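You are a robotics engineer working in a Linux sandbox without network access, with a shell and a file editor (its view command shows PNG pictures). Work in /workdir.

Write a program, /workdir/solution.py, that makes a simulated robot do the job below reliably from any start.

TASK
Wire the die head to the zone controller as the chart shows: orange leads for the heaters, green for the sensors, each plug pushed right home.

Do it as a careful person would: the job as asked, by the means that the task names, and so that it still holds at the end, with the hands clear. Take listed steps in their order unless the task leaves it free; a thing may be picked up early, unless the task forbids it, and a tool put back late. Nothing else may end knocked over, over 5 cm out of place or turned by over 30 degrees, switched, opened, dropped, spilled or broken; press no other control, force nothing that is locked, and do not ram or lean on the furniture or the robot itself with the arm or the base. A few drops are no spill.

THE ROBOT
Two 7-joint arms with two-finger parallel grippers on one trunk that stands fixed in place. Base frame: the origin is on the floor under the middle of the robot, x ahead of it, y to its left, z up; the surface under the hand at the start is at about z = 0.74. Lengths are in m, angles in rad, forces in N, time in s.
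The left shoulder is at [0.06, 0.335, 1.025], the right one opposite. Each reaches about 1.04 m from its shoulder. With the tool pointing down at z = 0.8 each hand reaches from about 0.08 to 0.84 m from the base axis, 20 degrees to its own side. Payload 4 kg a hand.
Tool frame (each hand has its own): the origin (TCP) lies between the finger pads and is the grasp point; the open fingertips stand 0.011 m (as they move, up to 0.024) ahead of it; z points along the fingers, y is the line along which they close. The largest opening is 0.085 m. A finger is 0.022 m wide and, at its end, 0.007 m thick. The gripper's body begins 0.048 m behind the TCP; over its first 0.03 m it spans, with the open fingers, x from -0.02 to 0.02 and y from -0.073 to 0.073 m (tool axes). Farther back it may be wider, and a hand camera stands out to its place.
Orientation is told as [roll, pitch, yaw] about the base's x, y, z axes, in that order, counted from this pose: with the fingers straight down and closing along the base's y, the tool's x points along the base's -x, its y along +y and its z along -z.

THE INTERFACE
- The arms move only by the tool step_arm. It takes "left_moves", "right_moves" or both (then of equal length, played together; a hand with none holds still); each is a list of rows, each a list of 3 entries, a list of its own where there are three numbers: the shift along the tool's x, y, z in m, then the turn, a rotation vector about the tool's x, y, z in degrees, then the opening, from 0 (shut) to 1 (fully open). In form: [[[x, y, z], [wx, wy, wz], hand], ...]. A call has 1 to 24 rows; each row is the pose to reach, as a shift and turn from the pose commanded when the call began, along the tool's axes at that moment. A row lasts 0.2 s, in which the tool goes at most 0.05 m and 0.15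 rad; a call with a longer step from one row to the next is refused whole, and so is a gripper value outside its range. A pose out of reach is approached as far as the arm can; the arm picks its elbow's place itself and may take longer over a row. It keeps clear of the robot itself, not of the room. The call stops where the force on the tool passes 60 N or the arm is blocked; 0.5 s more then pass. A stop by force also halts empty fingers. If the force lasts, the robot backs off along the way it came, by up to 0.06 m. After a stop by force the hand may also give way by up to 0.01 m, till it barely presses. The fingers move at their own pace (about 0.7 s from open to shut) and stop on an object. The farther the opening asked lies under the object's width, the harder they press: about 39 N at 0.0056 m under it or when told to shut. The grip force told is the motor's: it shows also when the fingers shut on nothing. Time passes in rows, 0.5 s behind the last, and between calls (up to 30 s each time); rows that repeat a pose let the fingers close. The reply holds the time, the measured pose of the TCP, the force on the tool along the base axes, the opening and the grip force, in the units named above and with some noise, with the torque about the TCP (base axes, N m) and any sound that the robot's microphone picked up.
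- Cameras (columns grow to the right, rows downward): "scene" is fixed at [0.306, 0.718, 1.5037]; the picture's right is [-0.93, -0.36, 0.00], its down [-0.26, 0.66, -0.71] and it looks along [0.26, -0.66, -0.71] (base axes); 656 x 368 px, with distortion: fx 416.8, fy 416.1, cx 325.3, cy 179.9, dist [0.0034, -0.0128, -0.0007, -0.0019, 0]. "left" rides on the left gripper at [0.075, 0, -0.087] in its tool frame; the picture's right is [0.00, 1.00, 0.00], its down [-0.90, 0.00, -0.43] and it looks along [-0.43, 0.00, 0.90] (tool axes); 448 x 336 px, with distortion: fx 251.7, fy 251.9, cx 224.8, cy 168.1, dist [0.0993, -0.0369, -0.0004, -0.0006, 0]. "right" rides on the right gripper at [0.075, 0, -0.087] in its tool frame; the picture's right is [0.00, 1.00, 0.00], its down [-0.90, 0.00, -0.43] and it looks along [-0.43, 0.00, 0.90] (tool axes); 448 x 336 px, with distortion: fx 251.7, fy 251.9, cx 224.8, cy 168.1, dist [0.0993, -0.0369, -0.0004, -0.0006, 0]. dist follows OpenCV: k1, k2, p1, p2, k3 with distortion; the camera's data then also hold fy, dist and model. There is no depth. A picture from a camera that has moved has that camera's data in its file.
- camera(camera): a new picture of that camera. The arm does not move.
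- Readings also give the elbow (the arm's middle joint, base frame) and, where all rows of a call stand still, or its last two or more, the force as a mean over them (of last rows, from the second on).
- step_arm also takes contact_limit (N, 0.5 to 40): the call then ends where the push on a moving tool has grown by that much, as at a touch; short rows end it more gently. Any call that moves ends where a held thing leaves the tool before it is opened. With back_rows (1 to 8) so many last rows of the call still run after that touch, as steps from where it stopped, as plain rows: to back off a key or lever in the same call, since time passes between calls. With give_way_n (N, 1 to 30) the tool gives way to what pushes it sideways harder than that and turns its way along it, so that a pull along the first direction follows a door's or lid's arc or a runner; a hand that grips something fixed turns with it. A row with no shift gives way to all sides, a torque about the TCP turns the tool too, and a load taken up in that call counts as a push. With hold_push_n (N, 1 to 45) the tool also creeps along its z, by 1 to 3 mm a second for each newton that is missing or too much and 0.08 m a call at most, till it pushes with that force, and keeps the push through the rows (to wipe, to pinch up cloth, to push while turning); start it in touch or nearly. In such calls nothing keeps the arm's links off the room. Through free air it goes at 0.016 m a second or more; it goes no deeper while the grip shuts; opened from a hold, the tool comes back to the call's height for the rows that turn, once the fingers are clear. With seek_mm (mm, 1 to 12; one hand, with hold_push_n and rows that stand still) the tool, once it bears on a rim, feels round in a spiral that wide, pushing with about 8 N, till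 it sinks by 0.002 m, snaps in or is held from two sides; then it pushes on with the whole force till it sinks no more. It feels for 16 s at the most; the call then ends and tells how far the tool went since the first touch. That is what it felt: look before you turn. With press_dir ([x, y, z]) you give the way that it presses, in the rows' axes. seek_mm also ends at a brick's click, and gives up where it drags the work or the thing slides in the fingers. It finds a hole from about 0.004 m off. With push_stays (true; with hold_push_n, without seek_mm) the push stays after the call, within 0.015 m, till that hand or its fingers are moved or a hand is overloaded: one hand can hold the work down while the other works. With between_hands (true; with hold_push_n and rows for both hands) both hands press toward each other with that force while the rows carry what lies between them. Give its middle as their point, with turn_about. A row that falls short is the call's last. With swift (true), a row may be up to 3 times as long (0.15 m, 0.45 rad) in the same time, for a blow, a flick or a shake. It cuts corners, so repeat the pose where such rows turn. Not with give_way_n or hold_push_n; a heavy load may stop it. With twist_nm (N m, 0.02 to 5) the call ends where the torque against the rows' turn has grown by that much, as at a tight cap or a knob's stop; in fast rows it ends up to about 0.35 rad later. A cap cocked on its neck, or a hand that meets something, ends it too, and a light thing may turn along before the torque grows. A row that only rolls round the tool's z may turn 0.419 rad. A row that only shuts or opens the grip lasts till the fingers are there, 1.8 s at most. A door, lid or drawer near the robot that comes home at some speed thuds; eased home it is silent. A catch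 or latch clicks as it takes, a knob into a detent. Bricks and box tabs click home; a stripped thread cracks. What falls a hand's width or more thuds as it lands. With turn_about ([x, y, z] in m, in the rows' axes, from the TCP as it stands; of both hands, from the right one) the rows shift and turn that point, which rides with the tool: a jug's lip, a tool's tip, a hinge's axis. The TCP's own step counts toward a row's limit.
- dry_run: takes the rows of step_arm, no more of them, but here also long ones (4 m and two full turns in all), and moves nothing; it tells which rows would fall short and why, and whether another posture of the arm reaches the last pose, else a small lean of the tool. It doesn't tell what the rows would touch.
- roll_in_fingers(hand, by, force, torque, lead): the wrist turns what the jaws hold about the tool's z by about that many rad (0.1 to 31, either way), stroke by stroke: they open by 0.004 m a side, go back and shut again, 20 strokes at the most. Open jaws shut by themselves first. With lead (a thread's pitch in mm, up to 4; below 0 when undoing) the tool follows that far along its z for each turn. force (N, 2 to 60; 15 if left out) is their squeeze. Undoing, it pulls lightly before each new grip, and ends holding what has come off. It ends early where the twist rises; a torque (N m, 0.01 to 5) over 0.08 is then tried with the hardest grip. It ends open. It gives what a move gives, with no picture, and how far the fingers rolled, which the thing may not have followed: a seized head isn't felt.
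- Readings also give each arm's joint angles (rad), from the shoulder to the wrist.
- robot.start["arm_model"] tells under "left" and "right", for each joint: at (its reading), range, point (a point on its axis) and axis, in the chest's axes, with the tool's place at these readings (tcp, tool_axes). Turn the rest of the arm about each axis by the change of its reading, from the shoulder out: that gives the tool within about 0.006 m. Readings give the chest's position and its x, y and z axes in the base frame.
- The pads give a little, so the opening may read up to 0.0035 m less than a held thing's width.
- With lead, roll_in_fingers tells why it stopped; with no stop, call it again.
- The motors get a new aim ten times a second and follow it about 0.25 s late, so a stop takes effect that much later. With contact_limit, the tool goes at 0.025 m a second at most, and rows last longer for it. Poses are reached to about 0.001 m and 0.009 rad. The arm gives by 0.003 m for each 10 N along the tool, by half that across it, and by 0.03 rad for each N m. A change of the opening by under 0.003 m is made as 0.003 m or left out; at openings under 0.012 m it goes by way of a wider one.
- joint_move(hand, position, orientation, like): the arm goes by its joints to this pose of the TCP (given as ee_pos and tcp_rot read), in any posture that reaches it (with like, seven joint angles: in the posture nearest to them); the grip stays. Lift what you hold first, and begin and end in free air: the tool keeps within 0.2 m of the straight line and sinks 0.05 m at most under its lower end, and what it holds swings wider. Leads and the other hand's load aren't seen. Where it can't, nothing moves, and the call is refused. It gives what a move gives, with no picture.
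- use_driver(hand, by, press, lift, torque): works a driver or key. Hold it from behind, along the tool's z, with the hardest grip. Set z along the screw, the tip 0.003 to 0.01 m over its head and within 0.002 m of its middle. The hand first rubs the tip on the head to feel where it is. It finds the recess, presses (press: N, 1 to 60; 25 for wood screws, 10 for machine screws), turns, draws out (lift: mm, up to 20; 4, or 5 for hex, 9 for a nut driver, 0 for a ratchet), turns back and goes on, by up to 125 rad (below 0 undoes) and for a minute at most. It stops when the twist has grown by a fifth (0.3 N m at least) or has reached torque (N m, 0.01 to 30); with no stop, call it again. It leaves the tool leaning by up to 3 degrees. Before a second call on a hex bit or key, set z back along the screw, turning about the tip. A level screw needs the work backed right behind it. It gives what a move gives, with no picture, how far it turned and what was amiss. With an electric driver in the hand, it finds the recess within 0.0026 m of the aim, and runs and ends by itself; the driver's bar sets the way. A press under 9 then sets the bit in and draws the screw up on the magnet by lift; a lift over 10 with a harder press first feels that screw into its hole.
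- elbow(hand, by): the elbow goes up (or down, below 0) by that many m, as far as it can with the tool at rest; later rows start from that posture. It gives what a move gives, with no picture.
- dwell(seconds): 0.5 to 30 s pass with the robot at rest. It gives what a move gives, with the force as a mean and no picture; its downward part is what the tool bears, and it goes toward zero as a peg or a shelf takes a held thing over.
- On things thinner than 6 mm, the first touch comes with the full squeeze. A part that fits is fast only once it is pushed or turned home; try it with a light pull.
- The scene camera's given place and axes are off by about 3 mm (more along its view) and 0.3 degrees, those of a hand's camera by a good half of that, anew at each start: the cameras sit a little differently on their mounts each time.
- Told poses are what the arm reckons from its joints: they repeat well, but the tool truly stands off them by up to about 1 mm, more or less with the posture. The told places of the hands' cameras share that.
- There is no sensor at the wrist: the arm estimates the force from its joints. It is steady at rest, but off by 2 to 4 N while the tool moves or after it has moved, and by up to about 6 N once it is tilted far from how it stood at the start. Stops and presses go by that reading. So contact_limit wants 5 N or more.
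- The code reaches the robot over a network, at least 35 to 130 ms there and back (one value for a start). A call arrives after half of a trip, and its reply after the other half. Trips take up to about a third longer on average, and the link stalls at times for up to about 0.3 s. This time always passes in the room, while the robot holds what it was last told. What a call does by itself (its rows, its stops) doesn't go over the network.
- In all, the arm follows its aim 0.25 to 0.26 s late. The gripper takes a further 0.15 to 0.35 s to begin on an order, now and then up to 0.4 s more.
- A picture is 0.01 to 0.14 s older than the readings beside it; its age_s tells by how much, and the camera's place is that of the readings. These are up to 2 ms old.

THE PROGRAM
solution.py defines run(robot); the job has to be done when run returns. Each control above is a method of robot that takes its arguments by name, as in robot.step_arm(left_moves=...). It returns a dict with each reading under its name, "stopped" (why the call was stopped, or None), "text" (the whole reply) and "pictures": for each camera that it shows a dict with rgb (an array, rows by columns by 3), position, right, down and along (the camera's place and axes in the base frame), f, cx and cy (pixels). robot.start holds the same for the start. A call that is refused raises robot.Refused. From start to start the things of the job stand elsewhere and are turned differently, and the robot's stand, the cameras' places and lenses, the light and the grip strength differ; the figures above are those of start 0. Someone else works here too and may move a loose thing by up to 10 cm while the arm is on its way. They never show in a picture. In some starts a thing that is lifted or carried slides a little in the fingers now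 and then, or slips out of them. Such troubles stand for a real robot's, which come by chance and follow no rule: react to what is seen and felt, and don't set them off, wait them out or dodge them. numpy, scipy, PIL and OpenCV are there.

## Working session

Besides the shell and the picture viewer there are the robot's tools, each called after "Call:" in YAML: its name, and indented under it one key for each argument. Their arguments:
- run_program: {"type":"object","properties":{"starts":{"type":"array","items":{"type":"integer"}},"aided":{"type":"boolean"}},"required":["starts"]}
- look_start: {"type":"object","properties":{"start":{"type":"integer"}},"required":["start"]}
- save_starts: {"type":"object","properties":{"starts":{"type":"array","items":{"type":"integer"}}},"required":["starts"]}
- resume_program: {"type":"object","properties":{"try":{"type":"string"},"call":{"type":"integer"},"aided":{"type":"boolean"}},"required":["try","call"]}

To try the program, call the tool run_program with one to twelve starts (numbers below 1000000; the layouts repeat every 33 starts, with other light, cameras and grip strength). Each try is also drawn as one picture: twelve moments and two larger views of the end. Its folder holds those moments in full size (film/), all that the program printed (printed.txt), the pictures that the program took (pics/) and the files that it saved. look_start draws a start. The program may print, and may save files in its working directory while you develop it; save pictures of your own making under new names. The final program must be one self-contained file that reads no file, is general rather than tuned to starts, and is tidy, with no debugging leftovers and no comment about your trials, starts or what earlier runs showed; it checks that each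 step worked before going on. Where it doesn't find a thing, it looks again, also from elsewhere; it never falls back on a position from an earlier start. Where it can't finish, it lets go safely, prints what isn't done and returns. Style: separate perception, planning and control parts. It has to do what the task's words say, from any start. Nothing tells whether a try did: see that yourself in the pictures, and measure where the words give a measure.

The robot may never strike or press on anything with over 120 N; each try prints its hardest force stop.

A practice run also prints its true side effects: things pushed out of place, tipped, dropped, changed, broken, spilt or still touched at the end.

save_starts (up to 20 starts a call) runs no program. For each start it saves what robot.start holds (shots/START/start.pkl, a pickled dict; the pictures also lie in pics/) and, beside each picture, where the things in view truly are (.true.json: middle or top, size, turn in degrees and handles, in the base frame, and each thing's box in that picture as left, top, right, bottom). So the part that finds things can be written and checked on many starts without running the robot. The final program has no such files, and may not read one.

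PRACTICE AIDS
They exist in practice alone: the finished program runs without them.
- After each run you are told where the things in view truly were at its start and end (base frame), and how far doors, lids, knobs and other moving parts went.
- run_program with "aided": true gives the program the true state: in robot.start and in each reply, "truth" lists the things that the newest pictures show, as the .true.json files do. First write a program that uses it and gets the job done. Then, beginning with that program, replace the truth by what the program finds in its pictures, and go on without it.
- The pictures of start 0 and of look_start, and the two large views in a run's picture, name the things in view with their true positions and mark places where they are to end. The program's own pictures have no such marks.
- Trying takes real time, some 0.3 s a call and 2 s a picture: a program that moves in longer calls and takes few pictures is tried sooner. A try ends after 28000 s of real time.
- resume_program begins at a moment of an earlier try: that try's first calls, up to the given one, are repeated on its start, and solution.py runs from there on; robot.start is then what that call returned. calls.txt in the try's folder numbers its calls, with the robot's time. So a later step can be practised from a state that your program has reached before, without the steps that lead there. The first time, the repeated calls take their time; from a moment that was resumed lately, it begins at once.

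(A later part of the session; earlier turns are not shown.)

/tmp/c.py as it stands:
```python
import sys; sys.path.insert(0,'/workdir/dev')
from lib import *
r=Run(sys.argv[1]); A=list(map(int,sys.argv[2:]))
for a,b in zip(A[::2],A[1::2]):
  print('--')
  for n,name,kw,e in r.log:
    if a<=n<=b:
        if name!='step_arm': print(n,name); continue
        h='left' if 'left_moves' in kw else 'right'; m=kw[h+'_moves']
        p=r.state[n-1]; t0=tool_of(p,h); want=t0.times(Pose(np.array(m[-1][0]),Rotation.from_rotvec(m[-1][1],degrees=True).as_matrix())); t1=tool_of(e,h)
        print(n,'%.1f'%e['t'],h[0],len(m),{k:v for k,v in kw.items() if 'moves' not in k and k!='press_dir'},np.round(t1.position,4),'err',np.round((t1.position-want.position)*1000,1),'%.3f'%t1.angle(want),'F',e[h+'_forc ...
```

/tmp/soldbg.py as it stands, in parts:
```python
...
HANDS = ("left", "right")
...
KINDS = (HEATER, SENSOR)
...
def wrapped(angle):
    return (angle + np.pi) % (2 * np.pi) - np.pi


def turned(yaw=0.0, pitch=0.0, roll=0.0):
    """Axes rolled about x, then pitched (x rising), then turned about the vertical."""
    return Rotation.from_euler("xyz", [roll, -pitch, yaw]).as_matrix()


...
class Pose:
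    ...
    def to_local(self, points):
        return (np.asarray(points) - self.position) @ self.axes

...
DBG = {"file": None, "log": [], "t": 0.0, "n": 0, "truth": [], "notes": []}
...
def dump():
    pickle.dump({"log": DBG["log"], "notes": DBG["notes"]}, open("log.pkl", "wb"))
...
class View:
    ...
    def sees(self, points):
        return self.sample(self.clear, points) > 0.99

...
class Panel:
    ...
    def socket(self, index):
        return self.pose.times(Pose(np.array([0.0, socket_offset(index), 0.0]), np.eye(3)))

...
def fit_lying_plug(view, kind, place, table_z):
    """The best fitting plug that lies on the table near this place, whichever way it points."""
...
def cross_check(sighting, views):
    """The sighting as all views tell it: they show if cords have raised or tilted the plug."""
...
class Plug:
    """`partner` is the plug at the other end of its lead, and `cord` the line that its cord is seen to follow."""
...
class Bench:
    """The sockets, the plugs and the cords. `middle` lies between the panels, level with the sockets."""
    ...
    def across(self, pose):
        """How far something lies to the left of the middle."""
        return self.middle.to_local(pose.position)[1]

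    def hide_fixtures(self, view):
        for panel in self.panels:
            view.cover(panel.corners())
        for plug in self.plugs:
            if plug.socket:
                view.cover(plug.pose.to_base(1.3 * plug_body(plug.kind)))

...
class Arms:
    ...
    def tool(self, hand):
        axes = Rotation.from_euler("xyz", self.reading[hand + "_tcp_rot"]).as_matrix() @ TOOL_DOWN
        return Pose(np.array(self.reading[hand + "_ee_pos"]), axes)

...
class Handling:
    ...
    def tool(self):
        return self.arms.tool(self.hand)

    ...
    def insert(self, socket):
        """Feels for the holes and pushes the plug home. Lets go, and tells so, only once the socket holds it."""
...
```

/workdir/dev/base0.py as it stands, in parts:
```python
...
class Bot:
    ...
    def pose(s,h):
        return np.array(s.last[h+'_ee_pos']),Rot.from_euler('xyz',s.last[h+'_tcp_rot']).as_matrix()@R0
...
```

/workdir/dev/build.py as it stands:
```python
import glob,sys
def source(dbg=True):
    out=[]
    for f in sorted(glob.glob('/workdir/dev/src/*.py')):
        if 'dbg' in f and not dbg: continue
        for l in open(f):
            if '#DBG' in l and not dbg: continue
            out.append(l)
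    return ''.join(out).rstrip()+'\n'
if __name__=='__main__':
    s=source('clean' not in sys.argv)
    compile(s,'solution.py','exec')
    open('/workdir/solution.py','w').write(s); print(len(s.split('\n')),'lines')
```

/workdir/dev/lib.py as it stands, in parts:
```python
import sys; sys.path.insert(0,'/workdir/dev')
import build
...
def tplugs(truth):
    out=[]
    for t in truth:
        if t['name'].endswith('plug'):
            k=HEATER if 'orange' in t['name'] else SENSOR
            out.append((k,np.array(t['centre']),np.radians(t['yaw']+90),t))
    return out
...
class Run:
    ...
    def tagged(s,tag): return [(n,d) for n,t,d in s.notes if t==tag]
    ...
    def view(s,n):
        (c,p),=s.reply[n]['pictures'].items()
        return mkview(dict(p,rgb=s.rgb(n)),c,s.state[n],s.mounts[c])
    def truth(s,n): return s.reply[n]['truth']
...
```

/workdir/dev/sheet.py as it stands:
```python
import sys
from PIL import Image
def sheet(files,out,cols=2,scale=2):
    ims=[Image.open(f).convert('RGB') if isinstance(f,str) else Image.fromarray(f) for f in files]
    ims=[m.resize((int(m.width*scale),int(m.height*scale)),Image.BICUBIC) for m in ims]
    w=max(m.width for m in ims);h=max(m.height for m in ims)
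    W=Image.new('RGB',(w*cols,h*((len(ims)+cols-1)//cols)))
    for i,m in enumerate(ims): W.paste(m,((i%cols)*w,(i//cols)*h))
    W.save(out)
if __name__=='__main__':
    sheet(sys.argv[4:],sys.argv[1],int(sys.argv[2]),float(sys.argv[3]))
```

View /workdir/v/a.png

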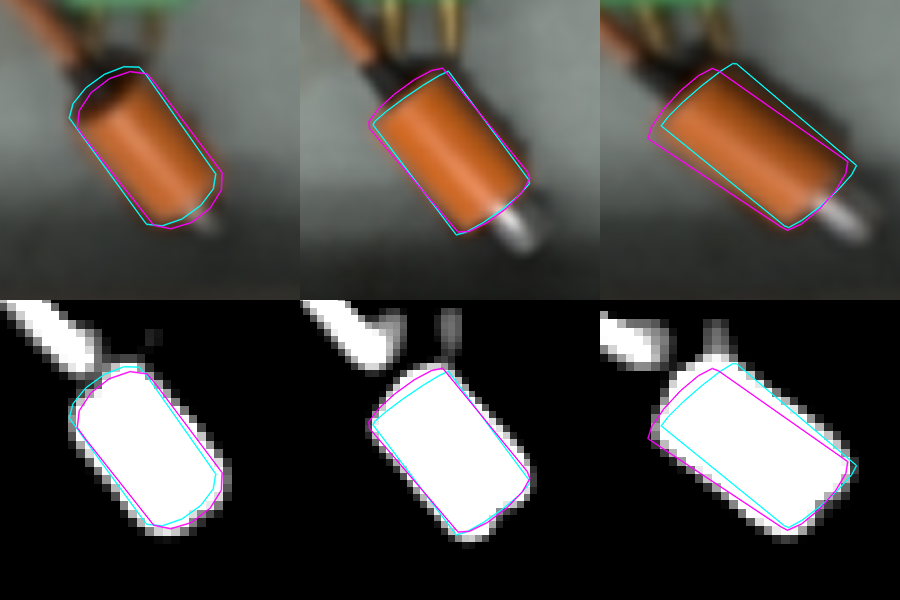

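```bash
cd /workdir && cat > /tmp/sn.py <<'E'
import sys; sys.path.insert(0,'/workdir/dev')
from lib import *
for name in sys.argv[1:]:
    R=Run(name); out=[]
    for n,nm,kw,e in R.log:
        if 'snap' in str(e.get('heard')):
            h='left' if 'left_moves' in kw else 'right'
            k=max(m for m,_,k2,_ in R.log if m<=n and 'seek_mm' in k2); free=np.array(R.state[k-1][h+'_force'])
            out.append('%s%s %s'%('h' if R.state[k][h+'_width']<0.021 else 's',h[0],(np.array(R.state[n-1][h+'_force'])-free).round().astype(int).tolist()))
    print(name,R.state[k][h+'_finger_force'],' '.join(out).replace(', ',','))
E
python3 /tmp/sn.py 010_start2 010_start4 010_start13
cat > /tmp/s2.py <<'E'
import sys; sys.path.insert(0,'/workdir/dev')
from lib import *
import soldbg; soldbg.DBG['file']='off'
rows=[]
for name in sys.argv[1:]:
    R=Run(name); seen=set()
    for n,d in R.tagged('survey'):
        cams=[c for c in R.cams if c<=n][-d[0]:]
        T={}
        for c in cams:
            for k,p,y,t in tplugs(R.truth(c)): T[(k.name,tuple(p))]=(k,p,y,t)
        b=Bench(R.panels,[(0,1),(1,0),(2,2)]); V=None
        for k,p,y,t in T.values():
            key=(k.name,tuple(np.round(p/0.003)))
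            loc=b.middle.to_local(p)
            if key in seen or (loc[2]>-0.008 and loc[0]>-0.03): continue
            seen.add(key)
            if V is None:
                V=[R.view(c) for c in cams]
                for kind,pose,sock,*_ in d[1]:
                    if sock is not None: b.plugs.append(Plug(kind,pose,socket=b.sockets[sock]))
                for v in V: b.hide_fixtures(v)
            vs=[v for v in V if v.sees(p)]
            if not vs: continue
            v=min(vs,key=lambda v:np.linalg.norm(v.pose.position-p)); ray=p-v.pose.position
            s=cross_check(fit_lying_plug(v,k,v.pose.position+ray*(b.table_z+k.half_height-v.pose.position[2])/ray[2],b.table_z),V)
            up=(p[2]-0.74-k.half_height)*1000; e=s.extra if hasattr(s,'extra') else None
            rows.append((name[2]+name[9:],n,k.name[0],up,t.get('tilt'),e and (e[0],e[1],(e[2].position[2]-b.table_z-k.half_height)*1000,np.degrees(e[2].pitch),e[3])))
pickle.dump(rows,open('/tmp/rows_%s.pkl'%sys.argv[1][:3],'wb'))
E
(python3 /tmp/s2.py 010_start2 010_start4 010_start13 & python3 /tmp/s2.py 009_start2 009_start4 009_start14 009_start19; wait) 2>&1 | tail -5; python3 - <<'E'
import pickle
rows=pickle.load(open('/tmp/rows_010.pkl','rb'))+pickle.load(open('/tmp/rows_009.pkl','rb'))
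print(len(rows))
for r in sorted(rows,key=lambda r:-r[3]):
    e=r[5]
    if r[3]>1.5 or e and e[2]>2.5 and e[1]<0.8*e[0]-0.01: print(r[0],r[1],r[2],'up %.0f tilt %s'%r[3:5],e and 'flat %.2f raised %.2f est %.1f pitch %.0f n%d'%e)
E
```

```text
010_start2 41.8 hr [-20,-1,6] sr [-14,0,11] sl [-12,2,3] sl [-13,1,2] sr [-13,-1,2] hr [-13,-2,4] sr [-14,-1,2] hl [-41,3,8] hl [-15,5,3] sr [-20,-1,2]
010_start4 40.5 sl [-11,1,1] sr [-13,1,5] hr [-14,-5,2] hl [-14,0,5] hl [-8,-1,9] hr [-13,-1,0] hl [-14,0,3] hl [-18,6,13] hl [-18,1,3] sr [-12,-4,0] sr [-13,-1,1] sr [-16,-4,1]
010_start13 26.8 sr [-17,-3,5] sl [-13,-1,2] hr [-14,0,2] hl [-14,-1,1] hl [-17,1,5] hr [-13,0,2] sl [-16,3,4] sr [-29,-8,3] sr [-31,-2,5] sr [-17,-5,5] hl [-7,1,0] hl [-14,2,1]
157
919 458 h up 29 tilt 111 flat 0.72 raised 0.09 est 31.0 pitch 15 n4
94 609 h up 7 tilt 60 flat 0.23 raised 0.15 est 5.7 pitch -17 n3
919 484 h up 5 tilt 66 flat 0.23 raised 0.13 est 7.5 pitch 9 n4
94 539 h up 3 tilt 76 flat 0.18 raised 0.09 est 5.8 pitch 1 n4
94 586 h up 3 tilt 77 flat 0.21 raised 0.14 est 4.6 pitch 5 n4
919 436 h up 3 tilt 75 None
02 165 h up 2 tilt 80 flat 0.13 raised 0.08 est 5.4 pitch -13 n3
02 705 h up 2 tilt 80 flat 0.11 raised 0.05 est 5.7 pitch 4 n3
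94 386 h up 2 tilt 81 flat 0.16 raised 0.12 est 4.3 pitch -4 n4
94 560 h up 2 tilt 82 flat 0.33 raised 0.25 est 5.0 pitch 5 n4
914 583 h up 2 tilt 80 flat 0.08 raised 0.06 est 1.7 pitch -11 n3
02 130 h up 1 tilt 85 flat 0.12 raised 0.08 est 4.6 pitch -11 n3
02 239 h up 1 tilt 84 flat 0.14 raised 0.08 est 6.0 pitch -13 n3
04 414 h up 1 tilt 87 flat 0.08 raised 0.05 est 3.0 pitch -14 n3
02 104 h up 0 tilt 90 flat 0.09 raised 0.05 est 5.2 pitch -9 n2
02 315 h up 0 tilt 90 flat 0.12 raised 0.08 est 4.2 pitch -11 n3
02 747 h up 0 tilt 90 flat 0.09 raised 0.04 est 3.4 pitch 11 n3
02 770 h up 0 tilt 90 flat 0.08 raised 0.04 est 3.1 pitch 11 n3
04 375 h up 0 tilt 89 flat 0.09 raised 0.05 est 3.0 pitch -14 n3
```

```bash
cd /workdir && python3 /tmp/c.py 010_start4 335 342 356 366 | cut -c1-125; python3 /tmp/c.py 010_start2 731 738 | cut -c1-125; python3 /tmp/mos.py 010_start4 330,351,375 0.0015
```

```text
--
335 532.7 r 5 {'contact_limit': 9.0} [0.436  0.253  0.7732] err [-0.6 -0.5  0.3] 0.005 F [-0.5, 2.2, 1.3] w 0.0388   
336 536.9 r 18 {'contact_limit': 9.0} [0.5154 0.2668 0.7731] err [-0.2  0.7  0.2] 0.005 F [-5.6, 1.0, 3.4] w 0.0388   
337 538.0 r 3 {'contact_limit': 9.0} [0.516  0.2663 0.7689] err [0.4 0.2 1. ] 0.004 F [-3.0, 1.4, 4.6] w 0.0388   
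338 540.2 r 1 {} [0.5159 0.266  0.769 ] err [-0.1 -0.3  0.1] 0.007 F [-3.0, 0.9, 4.5] w 0.0036   
339 540.9 r 1 {} [0.5159 0.2661 0.769 ] err [0.  0.1 0. ] 0.000 F [-3.0, 1.0, 4.6] w 0.0036   
340 542.1 r 1 {} [0.5156 0.2658 0.7677] err [-0.3 -0.3 -1.3] 0.000 F [-2.9, 2.0, 1.2] w 0.0384   
341 544.2 r 8 {} [0.4377 0.2534 0.7739] err [ 1.1 -0.1  1. ] 0.005 F [-0.5, 0.1, 0.4] w 0.0388   
342 546.2 r 7 {} [0.3894 0.2525 0.89  ] err [-1.   0.2  0.4] 0.002 F [-0.7, 1.3, 1.1] w 0.0388   
--
356 568.2 r 5 {'contact_limit': 9.0} [0.4352 0.2608 0.7728] err [-0.  -0.3  0.1] 0.004 F [-3.4, 0.2, 1.2] w 0.0393   
357 573.2 r 22 {'contact_limit': 9.0} [0.5345 0.273  0.7727] err [ 0.1 -0.5  0. ] 0.001 F [-3.2, -0.3, 1.6] w 0.0393   
358 574.4 r 3 {'contact_limit': 9.0} [0.5346 0.2744 0.768 ] err [0.2 0.9 0.3] 0.001 F [-2.7, 0.1, 4.8] w 0.0393   
359 575.7 r 1 {} [0.5344 0.2741 0.7681] err [-0.2 -0.3  0.1] 0.000 F [-3.0, -0.6, 4.5] w 0.0248   
360 576.5 r 1 {} [0.5344 0.2742 0.7681] err [0.  0.1 0. ] 0.000 F [-3.1, -0.5, 4.3] w 0.0248   
361 camera
362 581.3 r 23 {'contact_limit': 8.0} [0.4521 0.2632 0.7741] err [ -97.7  252.8 -116.9] 0.174 F [0.3, 2.8, -0.3] w 0.0248  st
363 582.3 r 2 {} [0.4329 0.2609 0.7874] err [8.4 1.7 3. ] 0.015 F [10.8, 9.7, 2.2] w 0.0248   
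364 583.9 r 5 {'contact_limit': 9.0} [0.4344 0.2611 0.769 ] err [-0.8 -0.   0.8] 0.006 F [8.5, 8.7, 4.0] w 0.0248   
365 586.3 r 1 {} [0.4417 0.2627 0.7721] err [7.3 1.6 3.1] 0.012 F [-2.3, 3.7, 0.8] w 0.0364   
366 588.2 r 7 {} [0.3707 0.2544 0.8756] err [-13.2  -2.3  -6.4] 0.037 F [-2.9, 2.7, 1.7] w 0.0367 pop  [0.984, 0.939, -0.658,
--
731 1239.5 l 1 {} [0.5846 0.141  0.7699] err [-0.1  0.4  0.4] 0.002 F [-0.7, 0.5, 2.9] w 0.0179   
732 1240.3 l 1 {} [0.5846 0.141  0.7699] err [0. 0. 0.] 0.002 F [-0.7, 0.5, 2.9] w 0.0179   
733 camera
734 1247.8 l 15 {'contact_limit': 8.0} [0.5909 0.1737 0.8713] err [-15.7 -51.5 -18.9] 0.448 F [-0.8, -3.1, -3.3] w 0.0179  st
735 1249.4 l 5 {} [0.5791 0.1368 0.7881] err [-0.5  1.7  0.6] 0.006 F [-0.8, -1.0, 0.4] w 0.0179   
736 1251.0 l 5 {'contact_limit': 9.0} [0.5842 0.1414 0.7699] err [0.4 0.2 0.5] 0.006 F [-0.1, 0.0, 0.1] w 0.0179   
737 1252.3 l 1 {} [0.5844 0.1423 0.7695] err [ 0.2  0.9 -0.4] 0.009 F [-1.1, 0.3, 0.0] w 0.0304   
738 1254.3 l 7 {} [0.5465 0.1235 0.8848] err [-0.3 -0.4 -0.4] 0.000 F [-1.2, -0.1, -0.6] w 0.0304   
```

View /workdir/v/a.png

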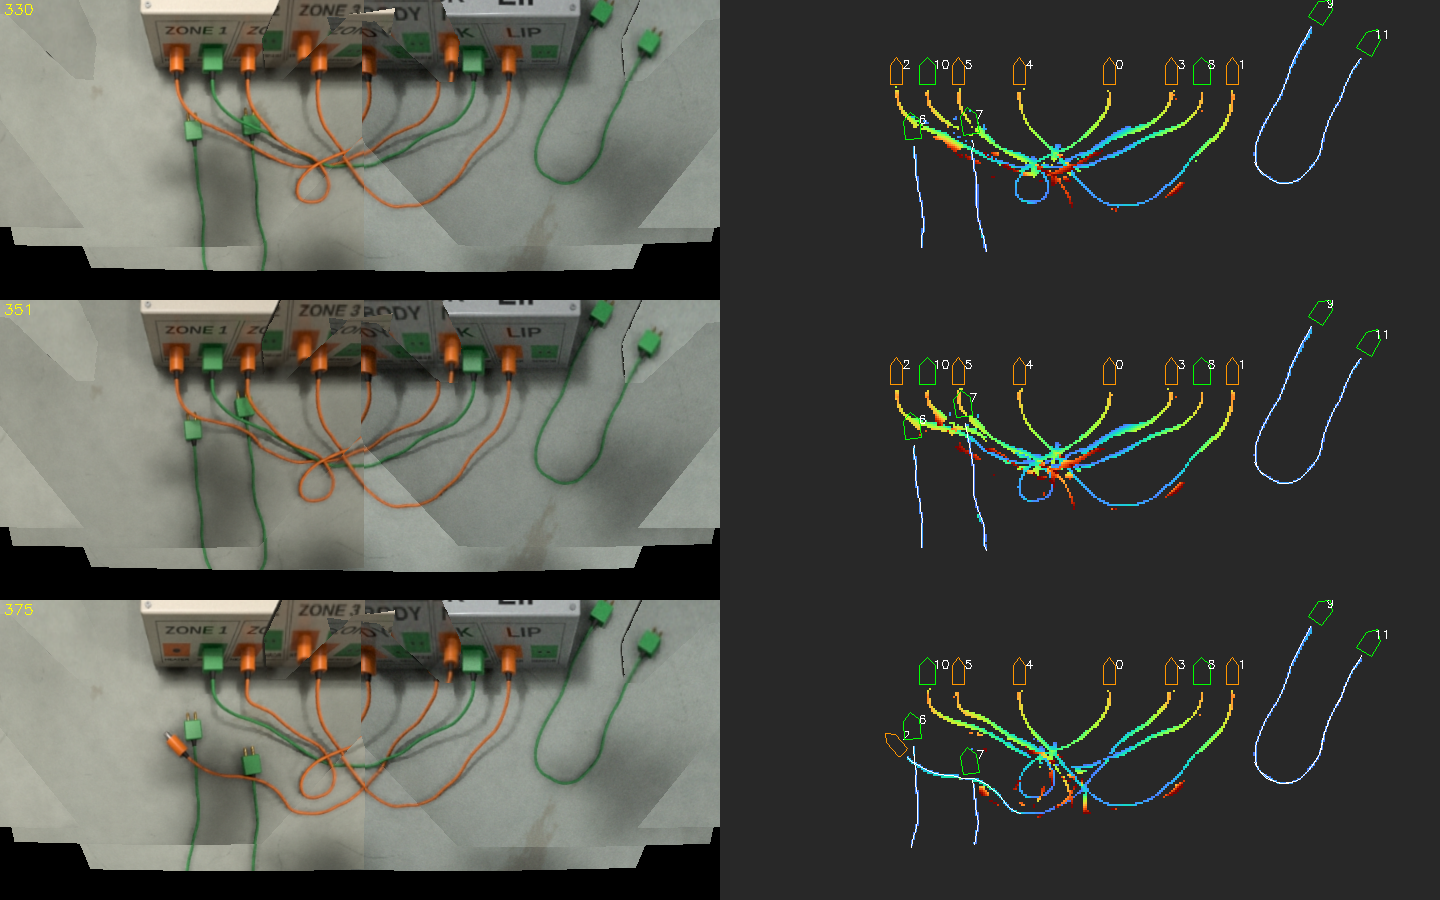

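```bash
cd /workdir && python3 /tmp/z.py 010_start4 333:all 354:all 361:all 010_start13 262:all 284:all 290:all
```

```text
(no output)
```

View /workdir/v/a.png

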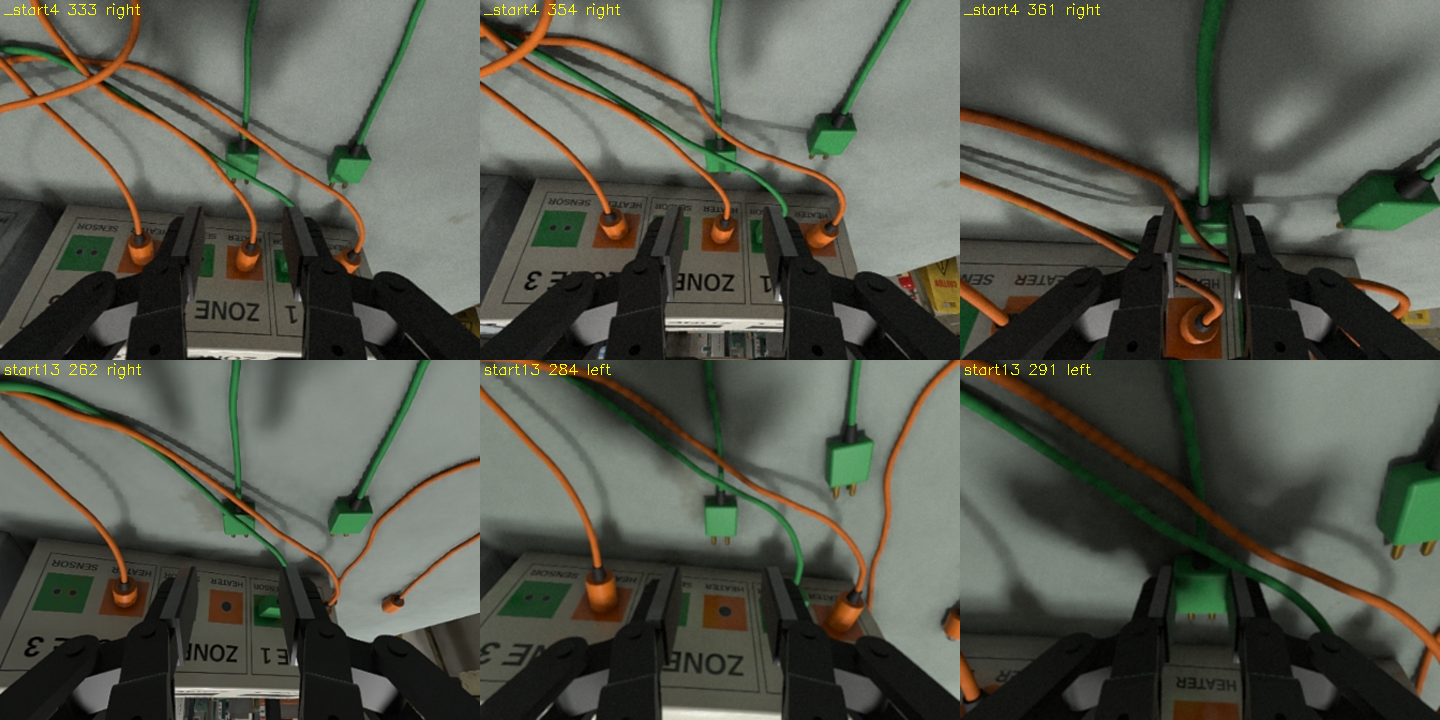

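```bash
cd /workdir && cp -r dev/src dev/src_010 && python3 /tmp/c.py 010_start2 456 460 | cut -c1-200 && python3 - <<'E'
import sys; sys.path.insert(0,'/workdir/dev')
from lib import *
for name in ['009_start2','009_start4','009_start14','009_start19','010_start2','010_start4','010_start13']:
    R=Run(name); print(name,sorted({round(R.state[n][h+'_finger_force']) for n,nm,kw,e in R.log if 'seek_mm' in kw for h in HANDS if h+'_moves' in kw}))
E
cat >> dev/lib.py <<'E'
def bench_at(R,n):
    n,d=min(R.tagged('survey'),key=lambda s:abs(s[0]-n))
    b=Bench(R.panels,[(0,1),(1,0),(2,2)])
    for kind,pose,sock,cord,seen,partner in d[1]:
        p=Plug(kind,pose,cord=cord,is_seen=seen); b.plugs.append(p)
        if sock is not None: p.socket=b.sockets[sock]; p.socket.plug=p
    for p,e in zip(b.plugs,d[1]): p.partner=b.plugs[e[5]] if e[5] is not None else None
    b.cords=dict(zip(KINDS,d[2])); return b
def show_move(b,m):
    p=m.plug; g=m.grip
    return '%d%s%+.2f>%s%s%d%s%s(%.1f/%.1f)'%(b.plugs.index(p),p.kind.name[0],b.across(p.pose),b.sockets.index(m.socket) if m.socket else 'CORD'*g.is_on_cord+str(b.middle.to_local(m.end.position)[:2].round(2)),m.hand[0],round(np.degrees(np.arccos(-g.tool.axes[2,2]))),'R'*int(abs(wrapped(g.tool.yaw+np.pi-p.pose.yaw))>2),(lambda e:'e%d,%d'%tuple(e) if e.any() else '')((turned(-g.tool.yaw-np.pi)@g.entry*1000).round()[:2]),g.risk,m.cost)
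E
```

```text
--
456 800.4 r 24 {} [ 0.5945 -0.4163  0.8559] err [ 3.4 -6.6 67.9] 0.634 F [-1.4, -0.5, 1.9] w 0.0254   [-0.557, 1.482, -1.826, 1.192, -1.58, -2.051, 3.054]
457 804.1 r 15 {} [ 0.6348 -0.433   0.7869] err [-0.2 -0.5 -0.7] 0.006 F [-0.6, 0.4, 3.1] w 0.025   
458 805.7 r 5 {'contact_limit': 9.0} [ 0.6328 -0.4282  0.7691] err [-0.7  0.4  0.6] 0.006 F [0.9, 1.1, 2.5] w 0.025   
459 807.1 r 1 {} [ 0.6336 -0.4284  0.7696] err [ 0.8 -0.2  0.5] 0.002 F [-0.3, 0.3, 2.0] w 0.0367   
460 809.2 r 7 {} [ 0.6133 -0.44    0.8879] err [-0.2 -0.  -0.4] 0.000 F [-0.2, 0.4, 2.1] w 0.0367   
009_start2 [41, 42]
009_start4 [40, 41]
009_start14 [27, 28]
009_start19 [28, 29]
010_start2 [34, 41, 42]
010_start4 [40, 41, 42]
010_start13 [26, 27, 28]
```

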